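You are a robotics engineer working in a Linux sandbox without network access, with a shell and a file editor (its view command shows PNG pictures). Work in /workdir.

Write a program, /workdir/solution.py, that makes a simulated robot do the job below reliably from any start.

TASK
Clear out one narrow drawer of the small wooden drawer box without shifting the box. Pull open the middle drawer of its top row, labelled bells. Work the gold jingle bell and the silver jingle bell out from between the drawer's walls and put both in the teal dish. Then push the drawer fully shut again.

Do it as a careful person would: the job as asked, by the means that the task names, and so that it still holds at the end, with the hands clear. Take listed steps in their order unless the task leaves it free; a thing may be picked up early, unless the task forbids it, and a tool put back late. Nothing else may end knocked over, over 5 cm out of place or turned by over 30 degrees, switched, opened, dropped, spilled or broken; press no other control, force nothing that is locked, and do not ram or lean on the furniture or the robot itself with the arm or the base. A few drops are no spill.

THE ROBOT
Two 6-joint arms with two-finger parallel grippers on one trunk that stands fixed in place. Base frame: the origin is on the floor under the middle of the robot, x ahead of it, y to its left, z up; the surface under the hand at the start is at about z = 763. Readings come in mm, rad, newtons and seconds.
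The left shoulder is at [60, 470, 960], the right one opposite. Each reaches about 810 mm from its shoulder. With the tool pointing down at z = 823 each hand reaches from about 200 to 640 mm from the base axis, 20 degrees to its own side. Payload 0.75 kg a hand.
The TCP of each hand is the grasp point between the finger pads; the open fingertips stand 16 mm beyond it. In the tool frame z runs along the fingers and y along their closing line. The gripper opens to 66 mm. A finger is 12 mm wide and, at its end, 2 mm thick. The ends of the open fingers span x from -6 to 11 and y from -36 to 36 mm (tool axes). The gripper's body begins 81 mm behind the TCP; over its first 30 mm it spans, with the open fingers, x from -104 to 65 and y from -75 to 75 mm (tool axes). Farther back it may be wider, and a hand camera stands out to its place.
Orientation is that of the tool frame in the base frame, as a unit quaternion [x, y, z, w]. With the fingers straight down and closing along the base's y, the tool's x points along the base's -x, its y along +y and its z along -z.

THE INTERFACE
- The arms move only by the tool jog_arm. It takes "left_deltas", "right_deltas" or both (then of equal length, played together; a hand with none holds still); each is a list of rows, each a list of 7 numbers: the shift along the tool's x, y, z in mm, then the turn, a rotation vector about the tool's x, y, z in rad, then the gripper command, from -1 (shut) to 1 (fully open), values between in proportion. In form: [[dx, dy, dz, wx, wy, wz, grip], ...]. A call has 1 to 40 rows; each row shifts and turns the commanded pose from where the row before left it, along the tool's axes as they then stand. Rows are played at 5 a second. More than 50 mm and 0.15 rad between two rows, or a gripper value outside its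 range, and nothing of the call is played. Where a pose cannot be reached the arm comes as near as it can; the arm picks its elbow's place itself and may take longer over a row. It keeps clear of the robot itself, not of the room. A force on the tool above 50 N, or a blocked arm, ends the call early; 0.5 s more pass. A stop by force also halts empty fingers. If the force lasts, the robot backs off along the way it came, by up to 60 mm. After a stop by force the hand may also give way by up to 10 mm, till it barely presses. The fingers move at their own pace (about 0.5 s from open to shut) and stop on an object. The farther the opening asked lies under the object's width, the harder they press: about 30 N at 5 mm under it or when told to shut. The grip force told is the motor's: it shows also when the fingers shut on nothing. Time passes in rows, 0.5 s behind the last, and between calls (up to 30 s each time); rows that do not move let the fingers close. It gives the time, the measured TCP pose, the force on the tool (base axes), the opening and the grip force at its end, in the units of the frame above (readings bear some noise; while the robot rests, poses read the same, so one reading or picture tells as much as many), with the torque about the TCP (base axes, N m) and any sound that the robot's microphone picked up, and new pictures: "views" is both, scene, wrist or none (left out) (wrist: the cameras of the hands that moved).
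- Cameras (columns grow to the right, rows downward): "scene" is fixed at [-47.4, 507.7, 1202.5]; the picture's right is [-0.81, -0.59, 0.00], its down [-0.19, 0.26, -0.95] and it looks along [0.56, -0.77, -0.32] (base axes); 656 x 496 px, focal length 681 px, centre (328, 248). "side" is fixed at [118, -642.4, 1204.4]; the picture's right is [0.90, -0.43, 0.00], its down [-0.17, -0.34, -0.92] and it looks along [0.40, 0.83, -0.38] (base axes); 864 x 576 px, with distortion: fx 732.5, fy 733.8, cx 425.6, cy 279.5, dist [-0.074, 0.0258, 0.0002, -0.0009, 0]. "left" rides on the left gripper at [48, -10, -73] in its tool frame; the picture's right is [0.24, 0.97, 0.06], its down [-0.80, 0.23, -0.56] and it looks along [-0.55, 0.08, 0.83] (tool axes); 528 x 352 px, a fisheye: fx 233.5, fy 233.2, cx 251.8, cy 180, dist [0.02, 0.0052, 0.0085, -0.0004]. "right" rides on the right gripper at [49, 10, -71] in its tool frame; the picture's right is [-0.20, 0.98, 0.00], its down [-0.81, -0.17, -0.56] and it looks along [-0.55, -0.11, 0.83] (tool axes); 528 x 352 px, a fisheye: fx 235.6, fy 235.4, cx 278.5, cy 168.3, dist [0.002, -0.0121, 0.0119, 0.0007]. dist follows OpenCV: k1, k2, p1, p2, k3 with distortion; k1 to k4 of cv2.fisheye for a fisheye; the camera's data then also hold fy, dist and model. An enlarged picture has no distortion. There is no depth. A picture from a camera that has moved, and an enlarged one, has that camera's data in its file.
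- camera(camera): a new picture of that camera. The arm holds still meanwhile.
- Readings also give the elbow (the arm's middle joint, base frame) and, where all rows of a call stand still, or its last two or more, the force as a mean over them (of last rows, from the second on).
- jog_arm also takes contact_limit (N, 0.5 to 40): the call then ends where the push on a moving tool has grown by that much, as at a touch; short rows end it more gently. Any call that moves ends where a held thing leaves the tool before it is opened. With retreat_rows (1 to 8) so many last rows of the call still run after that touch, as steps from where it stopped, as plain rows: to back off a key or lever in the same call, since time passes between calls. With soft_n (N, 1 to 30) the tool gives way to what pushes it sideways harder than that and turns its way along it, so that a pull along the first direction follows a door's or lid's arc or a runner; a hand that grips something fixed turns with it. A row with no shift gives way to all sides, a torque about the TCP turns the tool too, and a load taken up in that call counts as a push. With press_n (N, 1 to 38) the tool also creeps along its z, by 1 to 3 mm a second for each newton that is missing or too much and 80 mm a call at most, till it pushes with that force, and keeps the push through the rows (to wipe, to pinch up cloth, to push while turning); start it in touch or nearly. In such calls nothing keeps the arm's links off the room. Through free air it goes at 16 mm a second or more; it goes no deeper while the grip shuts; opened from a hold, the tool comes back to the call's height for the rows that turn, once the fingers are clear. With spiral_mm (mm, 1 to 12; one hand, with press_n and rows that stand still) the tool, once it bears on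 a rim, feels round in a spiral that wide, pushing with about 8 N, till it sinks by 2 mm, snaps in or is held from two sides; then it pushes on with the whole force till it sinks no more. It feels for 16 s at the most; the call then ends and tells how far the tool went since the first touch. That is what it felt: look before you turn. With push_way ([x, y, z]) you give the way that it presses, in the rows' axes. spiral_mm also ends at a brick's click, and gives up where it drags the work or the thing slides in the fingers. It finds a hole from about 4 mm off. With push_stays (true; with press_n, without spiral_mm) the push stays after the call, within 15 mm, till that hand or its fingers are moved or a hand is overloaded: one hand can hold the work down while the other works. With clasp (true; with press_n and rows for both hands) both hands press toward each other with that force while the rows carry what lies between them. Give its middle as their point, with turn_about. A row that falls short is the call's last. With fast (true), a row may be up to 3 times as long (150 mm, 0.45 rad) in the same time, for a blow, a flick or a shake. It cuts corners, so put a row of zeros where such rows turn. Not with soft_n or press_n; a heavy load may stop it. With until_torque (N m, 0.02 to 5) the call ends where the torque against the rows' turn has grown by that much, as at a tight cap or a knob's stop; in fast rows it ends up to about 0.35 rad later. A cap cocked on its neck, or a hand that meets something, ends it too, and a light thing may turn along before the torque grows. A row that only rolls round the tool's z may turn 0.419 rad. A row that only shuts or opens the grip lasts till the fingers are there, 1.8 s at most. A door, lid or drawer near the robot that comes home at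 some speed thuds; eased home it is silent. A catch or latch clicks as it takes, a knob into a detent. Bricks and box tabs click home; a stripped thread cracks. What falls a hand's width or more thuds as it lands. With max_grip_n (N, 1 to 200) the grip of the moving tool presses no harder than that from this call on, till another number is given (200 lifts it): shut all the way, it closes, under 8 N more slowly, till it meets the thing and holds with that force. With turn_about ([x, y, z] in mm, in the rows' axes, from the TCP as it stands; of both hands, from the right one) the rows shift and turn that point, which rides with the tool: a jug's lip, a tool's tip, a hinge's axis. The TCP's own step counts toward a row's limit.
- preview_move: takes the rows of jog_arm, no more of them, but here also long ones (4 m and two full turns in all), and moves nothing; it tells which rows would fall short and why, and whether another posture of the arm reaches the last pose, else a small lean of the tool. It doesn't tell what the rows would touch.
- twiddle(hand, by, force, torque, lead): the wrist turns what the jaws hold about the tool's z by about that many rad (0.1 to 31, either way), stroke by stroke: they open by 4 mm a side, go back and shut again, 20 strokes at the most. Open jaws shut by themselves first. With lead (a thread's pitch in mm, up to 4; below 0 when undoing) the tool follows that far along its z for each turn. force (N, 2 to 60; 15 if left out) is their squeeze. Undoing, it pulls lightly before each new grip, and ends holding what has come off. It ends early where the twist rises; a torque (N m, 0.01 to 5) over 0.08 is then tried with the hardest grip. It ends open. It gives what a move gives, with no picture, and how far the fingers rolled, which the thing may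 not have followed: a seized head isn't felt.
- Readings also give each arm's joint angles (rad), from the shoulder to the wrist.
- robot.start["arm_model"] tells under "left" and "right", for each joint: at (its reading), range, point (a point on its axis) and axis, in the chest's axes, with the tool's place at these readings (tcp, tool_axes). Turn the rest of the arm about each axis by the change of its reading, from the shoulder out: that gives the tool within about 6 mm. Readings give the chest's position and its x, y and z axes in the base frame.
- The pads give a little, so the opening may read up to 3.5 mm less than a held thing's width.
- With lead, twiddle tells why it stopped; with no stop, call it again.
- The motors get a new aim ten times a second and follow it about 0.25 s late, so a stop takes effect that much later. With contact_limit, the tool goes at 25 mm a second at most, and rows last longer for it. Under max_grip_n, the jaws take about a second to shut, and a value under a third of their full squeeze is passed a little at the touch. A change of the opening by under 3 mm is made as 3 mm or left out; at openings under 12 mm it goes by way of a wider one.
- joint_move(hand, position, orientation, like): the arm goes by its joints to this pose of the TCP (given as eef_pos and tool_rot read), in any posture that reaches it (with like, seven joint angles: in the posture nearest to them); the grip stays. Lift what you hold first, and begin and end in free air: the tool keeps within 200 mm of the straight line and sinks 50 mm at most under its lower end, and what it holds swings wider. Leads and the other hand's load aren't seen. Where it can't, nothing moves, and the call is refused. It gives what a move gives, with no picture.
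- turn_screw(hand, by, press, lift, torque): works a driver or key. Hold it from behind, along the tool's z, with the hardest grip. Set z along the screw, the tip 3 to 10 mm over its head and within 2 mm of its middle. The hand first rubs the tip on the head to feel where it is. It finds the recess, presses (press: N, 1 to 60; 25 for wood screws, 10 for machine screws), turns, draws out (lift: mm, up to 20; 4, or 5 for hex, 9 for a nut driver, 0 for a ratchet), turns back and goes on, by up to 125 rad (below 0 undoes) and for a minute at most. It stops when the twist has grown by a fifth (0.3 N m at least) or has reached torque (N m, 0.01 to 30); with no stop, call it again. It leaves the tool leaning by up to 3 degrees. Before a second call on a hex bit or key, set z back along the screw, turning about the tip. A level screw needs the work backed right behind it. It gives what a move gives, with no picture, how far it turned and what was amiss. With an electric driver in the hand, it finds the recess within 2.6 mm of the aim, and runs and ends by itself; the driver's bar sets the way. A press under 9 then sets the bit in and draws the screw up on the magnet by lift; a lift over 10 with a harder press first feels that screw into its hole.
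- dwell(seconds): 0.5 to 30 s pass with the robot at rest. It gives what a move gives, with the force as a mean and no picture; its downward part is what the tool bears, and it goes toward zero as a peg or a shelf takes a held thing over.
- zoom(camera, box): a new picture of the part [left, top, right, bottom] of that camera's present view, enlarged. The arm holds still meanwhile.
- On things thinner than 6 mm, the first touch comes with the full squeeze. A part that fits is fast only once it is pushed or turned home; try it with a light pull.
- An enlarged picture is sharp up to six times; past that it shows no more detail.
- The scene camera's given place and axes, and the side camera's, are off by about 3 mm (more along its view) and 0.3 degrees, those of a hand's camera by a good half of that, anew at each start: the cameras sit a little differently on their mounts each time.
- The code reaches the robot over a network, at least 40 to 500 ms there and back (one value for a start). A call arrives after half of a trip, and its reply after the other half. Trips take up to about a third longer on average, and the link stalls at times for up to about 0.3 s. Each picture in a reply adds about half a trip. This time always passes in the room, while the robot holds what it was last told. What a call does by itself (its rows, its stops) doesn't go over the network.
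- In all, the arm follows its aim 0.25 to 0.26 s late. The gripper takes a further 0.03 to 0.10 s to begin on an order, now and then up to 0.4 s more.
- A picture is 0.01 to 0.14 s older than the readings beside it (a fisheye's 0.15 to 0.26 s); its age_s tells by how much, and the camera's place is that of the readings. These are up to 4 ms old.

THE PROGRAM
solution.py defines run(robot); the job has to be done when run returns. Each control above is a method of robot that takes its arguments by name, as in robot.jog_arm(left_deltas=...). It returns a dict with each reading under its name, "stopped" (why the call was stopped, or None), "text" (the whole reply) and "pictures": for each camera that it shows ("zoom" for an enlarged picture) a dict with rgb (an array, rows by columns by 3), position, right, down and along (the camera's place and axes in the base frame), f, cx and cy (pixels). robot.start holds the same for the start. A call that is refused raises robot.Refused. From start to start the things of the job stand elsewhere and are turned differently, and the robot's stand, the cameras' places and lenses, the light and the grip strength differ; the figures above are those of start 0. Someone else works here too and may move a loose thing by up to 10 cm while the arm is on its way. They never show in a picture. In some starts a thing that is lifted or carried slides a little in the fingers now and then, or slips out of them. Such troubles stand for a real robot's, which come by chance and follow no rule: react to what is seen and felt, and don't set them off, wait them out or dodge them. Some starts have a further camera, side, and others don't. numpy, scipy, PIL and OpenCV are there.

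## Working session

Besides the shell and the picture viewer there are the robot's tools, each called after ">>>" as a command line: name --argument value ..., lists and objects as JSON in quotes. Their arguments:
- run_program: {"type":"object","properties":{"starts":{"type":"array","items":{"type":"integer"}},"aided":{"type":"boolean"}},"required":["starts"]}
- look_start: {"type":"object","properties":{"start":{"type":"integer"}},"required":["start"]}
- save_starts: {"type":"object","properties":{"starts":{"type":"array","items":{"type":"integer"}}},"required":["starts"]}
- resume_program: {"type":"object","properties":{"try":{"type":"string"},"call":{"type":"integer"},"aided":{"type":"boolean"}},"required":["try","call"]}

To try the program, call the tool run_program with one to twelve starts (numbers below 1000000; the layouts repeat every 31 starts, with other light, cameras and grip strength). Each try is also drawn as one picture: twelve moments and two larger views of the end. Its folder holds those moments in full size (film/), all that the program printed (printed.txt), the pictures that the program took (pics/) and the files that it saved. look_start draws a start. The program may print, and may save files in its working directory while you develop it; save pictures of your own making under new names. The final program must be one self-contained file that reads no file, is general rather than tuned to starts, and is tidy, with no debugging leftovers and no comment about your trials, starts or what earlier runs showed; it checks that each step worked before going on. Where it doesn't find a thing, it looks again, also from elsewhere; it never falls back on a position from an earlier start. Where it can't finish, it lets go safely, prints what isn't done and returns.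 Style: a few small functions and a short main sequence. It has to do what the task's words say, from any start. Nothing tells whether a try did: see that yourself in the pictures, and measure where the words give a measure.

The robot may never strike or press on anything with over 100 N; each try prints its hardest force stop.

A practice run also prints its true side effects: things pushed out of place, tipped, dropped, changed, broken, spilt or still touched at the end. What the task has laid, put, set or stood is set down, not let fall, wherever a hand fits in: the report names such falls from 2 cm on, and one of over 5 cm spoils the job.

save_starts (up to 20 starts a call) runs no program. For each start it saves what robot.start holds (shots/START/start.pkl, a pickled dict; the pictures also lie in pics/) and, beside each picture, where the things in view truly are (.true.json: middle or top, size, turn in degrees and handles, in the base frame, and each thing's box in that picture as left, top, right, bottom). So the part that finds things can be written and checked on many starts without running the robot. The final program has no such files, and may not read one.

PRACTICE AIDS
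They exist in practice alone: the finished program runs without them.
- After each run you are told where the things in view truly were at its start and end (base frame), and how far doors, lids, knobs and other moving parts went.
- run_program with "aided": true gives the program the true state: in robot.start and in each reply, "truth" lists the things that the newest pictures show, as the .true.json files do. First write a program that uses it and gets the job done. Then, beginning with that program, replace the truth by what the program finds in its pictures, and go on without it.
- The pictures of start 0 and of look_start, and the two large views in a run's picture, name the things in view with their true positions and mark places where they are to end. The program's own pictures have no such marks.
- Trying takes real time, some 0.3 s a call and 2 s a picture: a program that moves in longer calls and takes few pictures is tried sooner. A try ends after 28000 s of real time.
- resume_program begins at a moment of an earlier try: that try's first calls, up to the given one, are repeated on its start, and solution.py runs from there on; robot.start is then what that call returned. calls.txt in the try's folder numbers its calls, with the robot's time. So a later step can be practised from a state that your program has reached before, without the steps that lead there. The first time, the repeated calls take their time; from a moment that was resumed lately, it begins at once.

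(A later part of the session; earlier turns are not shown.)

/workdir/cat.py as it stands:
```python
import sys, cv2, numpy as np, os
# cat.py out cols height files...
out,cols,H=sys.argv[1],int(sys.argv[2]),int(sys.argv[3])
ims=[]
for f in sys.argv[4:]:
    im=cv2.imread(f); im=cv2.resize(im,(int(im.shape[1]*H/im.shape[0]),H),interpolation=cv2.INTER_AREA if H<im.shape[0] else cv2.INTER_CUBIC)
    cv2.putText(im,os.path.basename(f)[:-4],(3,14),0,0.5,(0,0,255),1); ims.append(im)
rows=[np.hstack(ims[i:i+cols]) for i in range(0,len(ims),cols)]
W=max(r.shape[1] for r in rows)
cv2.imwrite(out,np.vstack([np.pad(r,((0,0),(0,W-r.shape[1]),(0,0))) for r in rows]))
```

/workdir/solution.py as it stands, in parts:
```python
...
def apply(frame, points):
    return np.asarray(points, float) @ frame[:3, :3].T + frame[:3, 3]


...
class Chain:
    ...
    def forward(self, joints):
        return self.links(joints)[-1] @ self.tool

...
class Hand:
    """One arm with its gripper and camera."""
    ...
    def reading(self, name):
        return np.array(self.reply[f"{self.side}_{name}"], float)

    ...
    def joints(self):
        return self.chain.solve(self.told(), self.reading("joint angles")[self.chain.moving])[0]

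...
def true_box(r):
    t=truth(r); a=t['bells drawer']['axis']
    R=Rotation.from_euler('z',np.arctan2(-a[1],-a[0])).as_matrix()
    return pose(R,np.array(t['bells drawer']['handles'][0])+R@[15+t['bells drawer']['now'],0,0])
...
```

```bash
cd /workdir; cut -c1-200 runs/007_start17/out.txt | head -32; for s in 26 20 5; do echo; grep -A9 'grip 0' runs/007_start$s/out.txt | cut -c1-170;  grep TRUTH runs/007_start$s/out.txt | tail -1; done
```

```text
  move [ 280. -420. 1050.] err [-2.  -1.7  1.2] F [11.9  4.3  3.5] gap 66.0 t 4.5
  move [-137.7   12.5  116.7] err [-1.  -1.3 -2.1] F [1.1 3.  6.2] gap 0.0 t 8.4
  sight 126 True chi 1 jump [ 16.7 -27.1   0.9] box [481.8 794.9 844. ] zeros [  5.2   1.1   2.7 -28.2   7.6  -0. ] mount [-0.  -1.1 -0.2]
  move [-113.1  -13.6  107.4] err [-0.7  0.4  0.8] F [ 7.6 13.2 -2.7] gap 0.0 t 11.0
  sight 109 True chi 1 jump [-0.9 -0.2  0. ] box [482.4 791.9 841.3] zeros [  4.9   3.    8.1 -25.   11.9 -15.4] mount [ 0.  -1.3  0.6]
  move [-83.7  47.1 124.4] err [ 0.1 -1.1 -3.7] F [-10.2 -15.9  -4.5] gap 0.0 t 13.5
  sight 77 True chi 3 jump [-2.1  0.7 -0.2] box [483.  788.8 841.9] zeros [  4.1   3.2   5.7 -27.   22.5 -23.4] mount [ 0.2 -1.3  0.4]
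  move [-91.3  75.7 101.2] err [ 0.3  0.4 -2. ] F [ -7.6 -20.   -0.7] gap 0.0 t 16.2
  sight 130 True chi 2 jump [ 0.1 -0.5  0.6] box [483.2 790.  841.7] zeros [  4.5   0.9   7.6 -27.7  19.2 -18.6] mount [ 0.2 -1.4  1.4]
  move [-131.5   34.9   78.1] err [ 0.2 -0.4 -3.3] F [ 4.4 14.1 -6.8] gap 0.0 t 20.1
  sight 136 True chi 1 jump [ 0.3 -0.1 -0.1] box [482.9 790.  841.5] zeros [  4.7   0.7   8.2 -28.4  18.3 -17.2] mount [ 0.2 -1.5  1.3]
  move [-118.1   12.4   73.8] err [ 0.9 -0.5 -0.6] F [ 3.6 14.5 -7.4] gap 0.0 t 23.0
  sight 139 True chi 0 jump [ 0.1  0.  -0.1] box [482.9 790.  841.5] zeros [  4.8   0.6   8.3 -28.5  18.2 -17.2] mount [ 0.2 -1.5  1.3]
  move [-64.2   0.   22.4] err [ 1.1 -0.8  0.7] F [ -9.1 -10.5   3.3] gap 36.0 t 24.9
  sight 98 True chi 1 jump [ 0.2  0.  -0. ] box [482.5 790.5 841.9] zeros [  3.7   0.6   7.4 -28.8  18.8 -16.7] mount [ 0.1 -1.4  1.2]
  move [-34.2   0.   10.4] err [ 0.6 -1.3 -0.3] F [ -9.5 -10.1   3.7] gap 36.0 t 27.1
  move [-34.2   0.   10.4] err [ 0.8 -0.8  1. ] F [ 1.4 -1.4 -0.2] gap 36.0 t 28.3
  sight 93 True chi 1 jump [ 0.1 -0.   0. ] box [482.4 790.7 842.2] zeros [  3.5   0.2   6.9 -29.   19.  -16. ] mount [ 0.1 -1.4  1.2]
  move [-19.2   0.    7.4] err [-0.4 -0.4 -0.8] F [-10.2  -9.8   3.9] gap 36.0 t 30.4
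  sight 89 True chi 2 jump [-0.  0.  0.] box [482.5 790.8 842.3] zeros [  3.4  -0.1   6.8 -29.   19.1 -15.4] mount [ 0.1 -1.4  1.3]
   TRUTH #20 bells dra [58.4 -0.1  0. ] 0.0 sorting d [-105.3 -179.1  -72. ] 0 small dra [ 68.6   0.8 -20. ] 0
  grip 0 15.1 31.7
   TRUTH #21 bells dra [58.5  0.9  0. ] -0.0 sorting d [-105.3 -179.1  -72. ] 0 small dra [ 68.6   0.8 -20. ] 0
  move [-31.2   0.    7.4] err [ 4.  -1.9 -0.5] F [15.7 13.5 -9.5] gap 15.1 t 34.0
   TRUTH #22 bells dra [50.3 -1.2  0. ] 0.7 sorting d [-105.3 -179.1  -72. ] 0 small dra [ 61.3  -1.4 -20. ] 0
  move [-69.2   0.    7.4] err [ 2.9 -4.3 -0.4] F [15.8 12.3 -8.7] gap 15.1 t 38.4
   TRUTH #23 bells dra [11.7 -4.   0. ] 0.9 sorting d [-105.3 -179.1  -72. ] 0 small dra [ 22.8  -4.2 -20. ] 0
  move [-110.2    0.     7.4] err [ 2.5 -3.  -0. ] F [ 12.2  11.1 -10.4] gap 15.1 t 42.9
   TRUTH #24 bells dra [-29.4  -2.4   0. ] 1.1 sorting d [-111.8 -183.4  -72. ] 0 small dra [-18.3  -2.7 -20. ] 0
   TRUTH #25 bells dra [-29.4  -2.4   0. ] 1.1 sorting d [-111.8 -183.4  -72. ] 0 small dra [-18.3  -2.7 -20. ] 0
  grip 40 40.1 0.0
  move [-134.2    0.    27.4] err [-1.3  2.3  0.6] F [ 7.8 11.2 -8.9] gap 40.1 t 46.2

  grip 0 14.8 32.8
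   TRUTH #20 bells dra [59.1 -0.3  0. ] 0.0 sorting d [-102.8 -166.6  -71. ] 0 small dra [ 69.1  -0.8 -21. ] 0
  move [-31.2   0.    7.4] err [ 1.3 -0.1 -0.7] F [19.4 23.6 -4.8] gap 14.8 t 36.6
   TRUTH #21 bells dra [47.1 -0.9  0. ] 11.9 sorting d [-102.8 -166.6  -71. ] 0 small dra [ 69.1  -0.8 -21. ] 0
  move [-69.2   0.    7.4] err [ 3.5 -0.3 -0.7] F [16.8 20.2 -5.9] gap 14.8 t 41.1
   TRUTH #22 bells dra [12.1 -0.6  0. ] 47.1 sorting d [-102.8 -166.6  -71. ] 0 small dra [ 68.1  -0.8 -21. ] 0
  move [-110.2   -0.     7.4] err [ 4.8 -0.6 -0.5] F [12.8 16.2 -5.7] gap 14.8 t 45.9
   TRUTH #23 bells dra [-28.   -0.6   0. ] 86.5 sorting d [-102.8 -166.6  -71. ] 0 small dra [ 68.1  -0.8 -21. ] 0
   TRUTH #24 bells dra [-28.   -0.6   0. ] 86.5 sorting d [-102.8 -166.6  -71. ] 0 small dra [ 68.1  -0.8 -21. ] 0
  grip 40 40.0 0.0
   TRUTH #40 bells dra [-28.   -0.6   0. ] 86.6 jingle be [-50.5  28.3  -6. ] 0 sorting d [-102.8 -166.6  -71. ] 0 jingle be [-25.8  -4.5  -6. ] 0 small dra [ 68.1  -0.8 -21. ] 0

  grip 0 14.9 32.6
   TRUTH #21 bells dra [58.2 -0.1  0. ] -0.0 sorting d [ -87.1 -128.3  -71. ] 0 small dra [ 68.1  -0.8 -21. ] 0
  move [-31.2   0.    7.4] err [ 2.1 -0.4 -1.9] F [  7.5 -12.9  -0.3] gap 14.9 t 31.7
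   TRUTH #22 bells dra [49.1 -0.5  0. ] 9.5 sorting d [ -87.1 -128.3  -71. ] 0 small dra [ 68.1  -0.8 -21. ] 0
  move [-69.2   0.    7.4] err [-0.1 -0.3 -1.8] F [  6.7 -14.2  -2.1] gap 14.9 t 36.1
   TRUTH #23 bells dra [ 9.  -0.7  0. ] 49.8 sorting d [ -87.1 -128.3  -71. ] 0 small dra [ 68.1  -0.8 -21. ] 0
  move [-110.2   -0.     7.4] err [ 2.  -0.4 -1.9] F [  4.5 -13.9  -3.1] gap 14.9 t 40.5
   TRUTH #24 bells dra [-30.   0.   0.] 88.7 sorting d [ -87.1 -128.3  -71. ] 0 small dra [ 68.1  -0.8 -21. ] 0
   TRUTH #25 bells dra [-31.    0.1   0. ] 89.0 sorting d [ -87.1 -128.3  -71. ] 0 small dra [ 68.1  -0.8 -21. ] 0
  grip 40 40.0 0.1
   TRUTH #45 bells dra [-31.    0.1   0. ] 89.1 jingle be [-41.5  21.9  -4. ] 0 sorting d [ -87.1 -128.3  -71. ] 0 jingle be [-28.1 -15.1  -4. ] 0 small dra [ 68.1  -0.8 -21. ] 0

  grip 0 15.2 23.9
   TRUTH #22 bells dra [58.4  0.1  0. ] -0.0 sorting d [-107.2 -184.3  -72. ] 0 small dra [ 68.5   0.2 -20. ] 0
  move [-31.2   0.    7.4] err [0.7 0.6 0.6] F [ 8.9 16.1 -5.3] gap 15.2 t 28.0
   TRUTH #23 bells dra [47.4 -0.1  0. ] 11.5 sorting d [-107.2 -184.3  -72. ] 0 small dra [ 68.5   0.2 -20. ] 0
  move [-69.2   0.    7.4] err [2.6 0.3 0.6] F [ 9.  14.2 -6. ] gap 15.2 t 31.9
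   TRUTH #24 bells dra [11.2 -0.1  0. ] 47.6 sorting d [-107.2 -184.3  -72. ] 0 small dra [ 68.5   0.2 -20. ] 0
  move [-110.2   -0.     7.4] err [ 1.9 -0.1  0.3] F [ 6.9 13.9 -5.9] gap 15.2 t 36.3
   TRUTH #25 bells dra [-31.1   0.2   0. ] 89.5 sorting d [-107.2 -184.3  -72. ] 0 small dra [ 68.5   0.2 -20. ] 0
   TRUTH #26 bells dra [-31.1   0.2   0. ] 89.5 sorting d [-107.2 -184.3  -72. ] 0 small dra [ 68.5   0.2 -20. ] 0
  grip 40 40.3 0.0
   TRUTH #42 bells dra [-31.1   0.2   0. ] 89.5 jingle be [-55.6  21.6  -5. ] 0 sorting d [-107.2 -184.3  -72. ] 0 jingle be [-27.  -27.5  -5. ] 0 small dra [ 68.5   0.2 -20. ] 0
```

```bash
cd /workdir; cat > t8.py <<'E'
import sys; sys.path.insert(0,'/workdir')
from solution import *
np.set_printoptions(suppress=True,precision=2,linewidth=200)
class S: pass
for run in sys.argv[1:]:
    L=pickle.load(open(f'runs/{run}/log.pkl','rb')); rb=S(); rb.start=L[0][2]; B=true_box(rb.start)
    side='left' if B[1,3]>0 else 'right'; h=Hand(rb,side); ch=h.chain
    for back in (0,100,200):
      D=[];Tq=[]
      for n,k,r in L:
        if n=='jog_arm' and side+'_deltas' in k and 'way' in k:
            h.reply=r; q=h.joints(); D.append(k['q']+k['lead']-q)
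            links=ch.links(q); tool=ch.forward(q)
            axes=np.array([l[:3,:3]@a for l,a in zip(links,ch.axes)]); lev=apply(tool,[0,0,-back])-[apply(l,p) for l,p in zip(links,ch.points)]
            Tq.append(np.cross(axes,lev)@h.reading('ft_force')/1000+axes@h.reading('moment'))
      D=np.array(D);Tq=np.array(Tq)
      print(run,back,'k',np.array([np.polyfit(D[:,j],Tq[:,j],1)[0] for j in range(6)]),'corr',np.array([np.corrcoef(D[:,j],Tq[:,j])[0,1] for j in range(6)]))
E
python3 t8.py 006_start2 006_start5 006_start9
P=runs/007_start; python3 cat.py v/a.png 5 400 ${P}26/pics/*zoom.png ${P}20/pics/*zoom.png $(ls ${P}5/pics/*zoom.png | tail -3)
```

```text
006_start2 0 k [-226.55  -33.95 -319.23  -15.3   401.08   -2.5 ] corr [-0.26 -0.53 -0.74 -0.12  0.65 -0.26]
006_start2 100 k [-153.68  -90.19 -222.69  -15.17  180.76   -2.54] corr [-0.33 -0.93 -0.76 -0.25  0.63 -0.26]
006_start2 200 k [ -80.81 -146.43 -126.15  -15.04  -39.57   -2.58] corr [-0.6  -0.97 -0.75 -0.54 -0.6  -0.27]
006_start5 0 k [-192.98   -7.74 -443.97  -28.71  318.09    1.23] corr [-0.3  -0.14 -0.85 -0.21  0.61  0.15]
006_start5 100 k [-128.37  -80.65 -310.22  -21.42  135.84    1.17] corr [-0.38 -0.93 -0.86 -0.3   0.57  0.15]
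006_start5 200 k [ -63.76 -153.56 -176.46  -14.13  -46.41    1.12] corr [-0.65 -0.98 -0.88 -0.68 -0.75  0.14]
006_start9 0 k [ -28.01   42.56 -474.83   19.27  129.6    -0.5 ] corr [-0.05  0.42 -0.8   0.18  0.2  -0.06]
006_start9 100 k [ -41.43  -57.78 -318.01    2.62   47.5    -0.44] corr [-0.14 -0.79 -0.81  0.05  0.16 -0.05]
006_start9 200 k [ -54.85 -158.12 -161.2   -14.03  -34.61   -0.39] corr [-0.52 -0.97 -0.81 -0.7  -0.59 -0.05]
```

View /workdir/v/a.png

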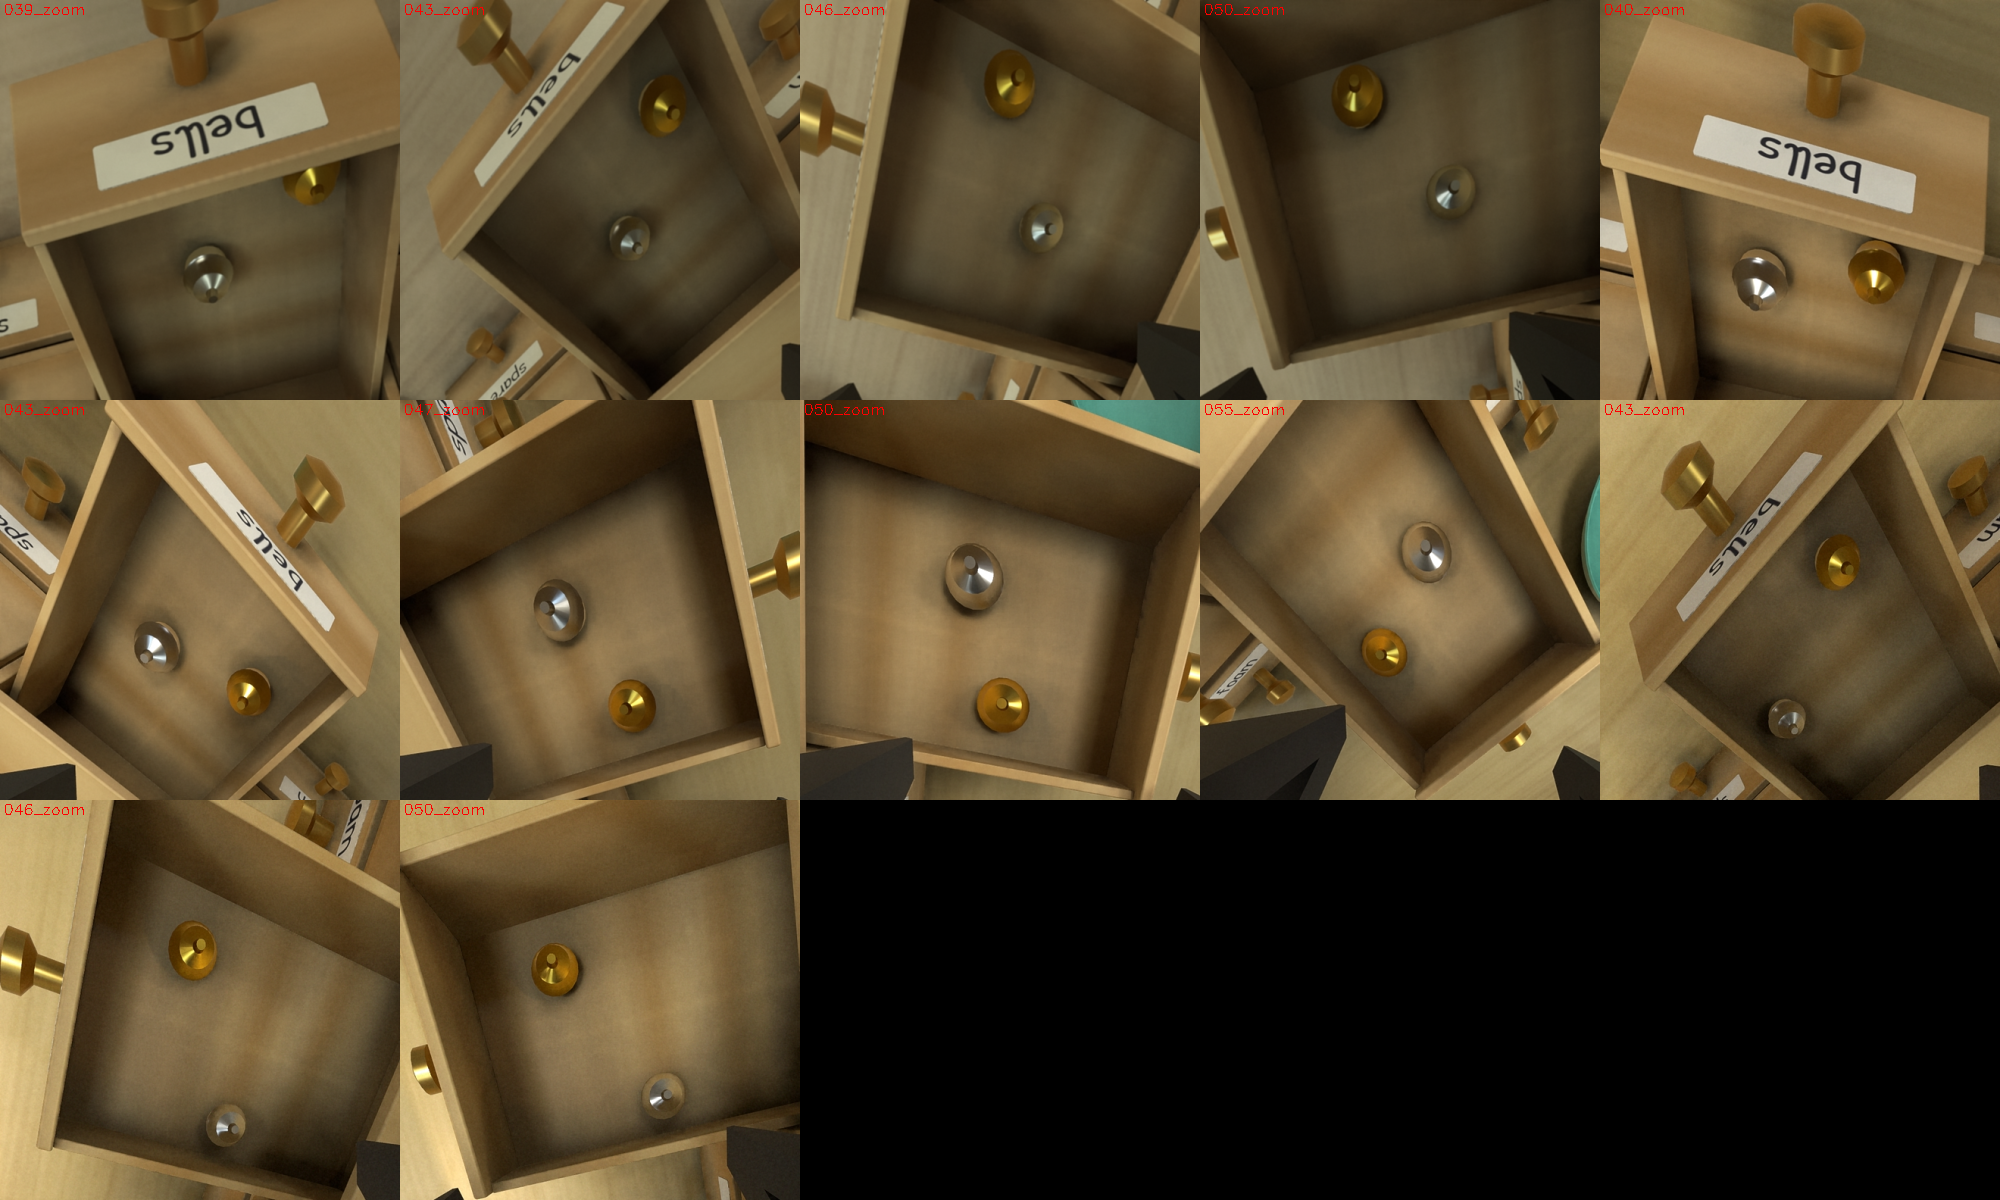

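```bash
cd /workdir && ls && cat src/a_geom.py src/b_box.py
```

```text
cat.py
dev
mont.py
pics
runs
shots
solution.py
src
start0
summ.py
t1.py
t2.py
t3.py
t4.py
t5.py
t6.py
t7.py
t8.py
v
"""Open the drawer labelled bells, put both jingle bells into the teal dish, shut the drawer.

One hand does the job. It first looks at the six drawer labels from several sides and so learns
where the box stands and by how much its own joint readings and camera place are off.

Places are in mm in the box frame unless said otherwise: the origin is where the knob meets the
front of the shut drawer, x points into the box, y to the left and z up.
"""
import itertools

import cv2
import numpy as np
from numpy.linalg import inv, norm
from scipy.ndimage import map_coordinates
from scipy.optimize import least_squares
from scipy.spatial.transform import Rotation

LABEL = np.array([50.3, 14.5])
PITCH = np.array([93.33, 61.0])
LABELS = np.array([[0, column * PITCH[0], 22 - row * PITCH[1]] for row in (0, 1) for column in (1, 0, -1)])
BELLS_LABEL = 1
TABLE_Z, BOX_TOP = -85.0, 43.0
NOMINAL_KNOB_HEIGHT = 763 - TABLE_Z
KNOB = np.array([-15.0, 0, 0])
OPEN_SLIDE = 91.0

FULL_GAP = 66.0
ARM_REACH, HAND_LENGTH = 594.0, 200.0


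class Unfinished(Exception):
    """A step of the job could not be done."""


# ---------------------------------------------------------------- geometry

def unit(v):
    return v / norm(v, axis=-1, keepdims=True)


def pose(rotation, position):
    matrix = np.eye(4)
    matrix[:3, :3], matrix[:3, 3] = rotation, position
    return matrix


def apply(frame, points):
    return np.asarray(points, float) @ frame[:3, :3].T + frame[:3, 3]


def shifted(frame, by):
    return pose(frame[:3, :3], frame[:3, 3] + by)


def nudge(step):
    """The pose that a shift and a rotation vector stand for."""
    return pose(Rotation.from_rotvec(step[3:6]).as_matrix(), step[:3])


def between(first, second):
    """The shift and rotation vector that lead from one pose to another, in the first one's axes."""
    change = inv(first) @ second
    return np.r_[change[:3, 3], Rotation.from_matrix(change[:3, :3]).as_rotvec()]


def turn(axes, *degrees):
    return Rotation.from_euler(axes, degrees, degrees=True).as_matrix()


def attitude(pitch=0, lean=0, roll=0):
    """Tool axes: fingers down, then swung ahead by pitch, to the left by lean, and rolled."""
    return turn("XYZ", lean, 180 - pitch, roll)


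class View:
    """A picture with its lens model. Points are in the camera's frame."""

    def __init__(self, picture):
        self.rgb = picture["rgb"].astype(np.float32)
        self.focal = np.array([picture["f"], picture.get("fy", picture["f"])])
        self.centre = np.array([picture["cx"], picture["cy"]]) - 0.5
        axes = np.array([picture["right"], picture["down"], picture["along"]]).T
        self.told = pose(Rotation.from_matrix(axes).as_matrix(), picture["position"])
        k = picture.get("dist")
        if picture.get("model") == "fisheye":
            self.angles = a = np.linspace(0, 1.6, 1500)
            radii = a * (1 + k[0] * a**2 + k[1] * a**4 + k[2] * a**6 + k[3] * a**8)
        else:
            self.angles = np.linspace(0, 1.5, 1500)
            r = np.tan(self.angles)
            radii = r if k is None else r * (1 + k[0] * r**2 + k[1] * r**4 + k[4] * r**6)
        self.radii = np.maximum.accumulate(radii)

    def pixels(self, points):
        off_axis = np.hypot(points[..., 0], points[..., 1]) + 1e-9
        radius = np.interp(np.arctan2(off_axis, points[..., 2]), self.angles, self.radii)
        return points[..., :2] * (radius / off_axis)[..., None] * self.focal + self.centre

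    def rays(self, pixels):
        flat = (np.asarray(pixels, float) - self.centre) / self.focal
        radius = norm(flat, axis=-1, keepdims=True) + 1e-9
        angle = np.interp(radius, self.radii, self.angles)
        return np.concatenate([flat * np.sin(angle) / radius, np.cos(angle)], axis=-1)


# ---------------------------------------------------------------- seeing the box

def pale_patches(view):
    """Outlines, as rays, of convex patches that are less yellow than the wood round them."""
    rgb = cv2.GaussianBlur(view.rgb, (0, 0), 0.8)
    paleness = np.log((rgb[..., 2] + 8) / (rgb[..., 0] + 8))
    lit = cv2.morphologyEx(rgb[..., 2], cv2.MORPH_CLOSE, np.ones((3, 3))) > 40
    patches = []
    for level in np.arange(-0.7, 0.15, 0.05):
        mask = ((paleness > level) & lit).astype(np.uint8)
        for contour in cv2.findContours(mask, cv2.RETR_LIST, cv2.CHAIN_APPROX_SIMPLE)[0]:
            area = -cv2.contourArea(contour, oriented=True)
            if 25 < area < 30000 and area > 0.75 * cv2.contourArea(hull := cv2.convexHull(contour)[:, 0]):
                patches.append(view.rays(hull + 0.5 * unit(hull - hull.mean(0))))
    return patches


def label_sightings(patches, facing):
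    """Middles of the patches that have a label's shape if the box has these axes; ranged by width."""
    middles = []
    for rays in (patch @ facing for patch in patches):
        if rays[:, 0].min() > 0.15:
            m = cv2.moments((1000 * rays[:, 1:] / rays[:, :1]).astype(np.float32))
            width, height = np.sqrt(12 * np.array([m["mu20"], m["mu02"]]) / m["m00"])
            if 2.2 < width / height < 5 and m["mu11"] ** 2 < 0.36 * m["mu20"] * m["mu02"]:
                middles.append(np.array([1000, m["m10"] / m["m00"], m["m01"] / m["m00"]]) * LABEL[0] / width)
    return np.reshape(middles, (-1, 3))


def find_labels(view, facings):
    """The box's rough pose in the camera's frame, and which labels show; facings are axes to try."""
    patches, best = pale_patches(view), (1.5, None, np.zeros(6, bool), None)
    for facing in facings:
        seen = label_sightings(patches, facing)
        for middle, label in itertools.product(seen, LABELS):
            scale = middle[0] / seen[:, :1]
            misfit = norm((LABELS - label + middle)[:, None] - seen * scale, axis=2) + 60 * abs(np.log(scale.T))
            support = np.clip(1 - (misfit.min(1) / 30) ** 2, 0, 1)
            if support.sum() > best[0]:
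                best = (support.sum(), pose(facing, facing @ (middle - label)), support > 0,
                        unit(seen[misfit.argmin(1)]) @ facing.T)
    _, box, shown, rays = best
    if box is None:
        return None, shown

    def errors(step):
        off = unit(apply(box @ nudge(step), LABELS[shown])) - rays[shown]
        return np.r_[off.ravel() / 0.004, step / [100, 100, 100, 0.06, 0.06, 0.2]]

    return box @ nudge(least_squares(errors, np.zeros(6), loss="soft_l1").x), shown


def label_edges(middles):
    """Points on the outlines of labels, with the outline's direction and the outward one."""
    marks = [([0, y, side], [0, 1, 0], [0, 0, side]) for y in np.linspace(-0.88, 0.88, 10) for side in (1, -1)]
    marks += [([0, side, z], [0, 0, 1], [0, side, 0]) for z in np.linspace(-0.6, 0.6, 4) for side in (1, -1)]
    spots, along, outward = np.tile(np.array(marks, float), (len(middles), 1, 1)).transpose(1, 0, 2)
    return np.repeat(middles, len(marks), axis=0) + spots * np.r_[0, LABEL / 2], along, outward


def trace_edges(view, frame, edges, reach, channel=2):
    """Where the picture darkens outward within reach pixels of each edge: pixel, normal, found."""
    points, along, outward = edges
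    at = view.pixels(apply(frame, points))
    tangent = unit(view.pixels(apply(frame, points + along)) - at + 1e-9)
    normal = np.c_[-tangent[:, 1], tangent[:, 0]]
    normal *= np.sign(np.sum(normal * (view.pixels(apply(frame, points + outward)) - at), axis=1))[:, None]
    steps = np.arange(-reach - 1, reach + 1.01, 0.25)
    lines = at[:, None] + steps[:, None] * normal[:, None]
    profile = np.mean([map_coordinates(view.rgb[..., channel], (lines + side * tangent[:, None]).T[::-1],
                                       order=1, cval=np.nan).T for side in (-1, 0, 1)], axis=0)
    drop = np.nan_to_num(profile[:, :-8] - profile[:, 8:])
    index, top = drop.argmax(1), drop.max(1)
    found = (top > 8) & (top > 0.15 * profile[np.arange(len(at)), index]) & (index % (drop.shape[1] - 1) > 0)
    near = abs(np.arange(drop.shape[1]) - index[:, None]) <= 6
    weight = np.clip(drop - 0.7 * top[:, None], 0, None) * near + 1e-9
    return at + (weight @ steps[4:-4] / weight.sum(1))[:, None] * normal, normal, found


def fit_labels(view, box):
    """Fit the box's pose to the labels of the other drawers: edge points that agree, pose, covariance."""
    edges = label_edges(np.delete(LABELS, BELLS_LABEL, axis=0))
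    for reach in (4, 2.5, 2):
        pixels, normal, found = trace_edges(view, box, edges, reach)

        def errors(step):
            off = np.sum((view.pixels(apply(nudge(step) @ box, edges[0])) - pixels) * normal, axis=1)
            return np.r_[off[found] / 0.3, step / [30, 30, 30, 0.1, 0.1, 0.1]]

        fit = least_squares(errors, np.zeros(6), loss="soft_l1", x_scale=[1, 1, 1, 0.005, 0.005, 0.005])
        box = nudge(fit.x) @ box
    return np.sum(abs(fit.fun[:-6]) < 1.7), box, 4 * inv(fit.jac.T @ fit.jac)


def fingertip_shift(view, mount):
    """How many pixels the shut fingertips show from where this camera mount puts them, or None."""
    along = np.repeat([[0.2, 0.443, -1], [0.2, -0.443, -1]], 10, axis=0)
    points = np.repeat([[8.4, 0.5, 16], [8.4, -0.5, 16]], 10, axis=0) + along * np.tile(np.r_[3:33:10j], 2)[:, None]
    pixels, normal, found = trace_edges(view, inv(mount), (points, along, np.array([-1, 0, 0])), 16, channel=0)
    off = np.sum((pixels - view.pixels(apply(inv(mount), points))) * normal, axis=1)
    shift = least_squares(lambda s: (normal @ s - off) * found, np.zeros(2), loss="soft_l1", f_scale=0.3).x
    agree = found & (abs(normal @ shift - off) < 1.5)
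    return shift if agree.reshape(2, -1).sum(1).min() >= 7 else None
```

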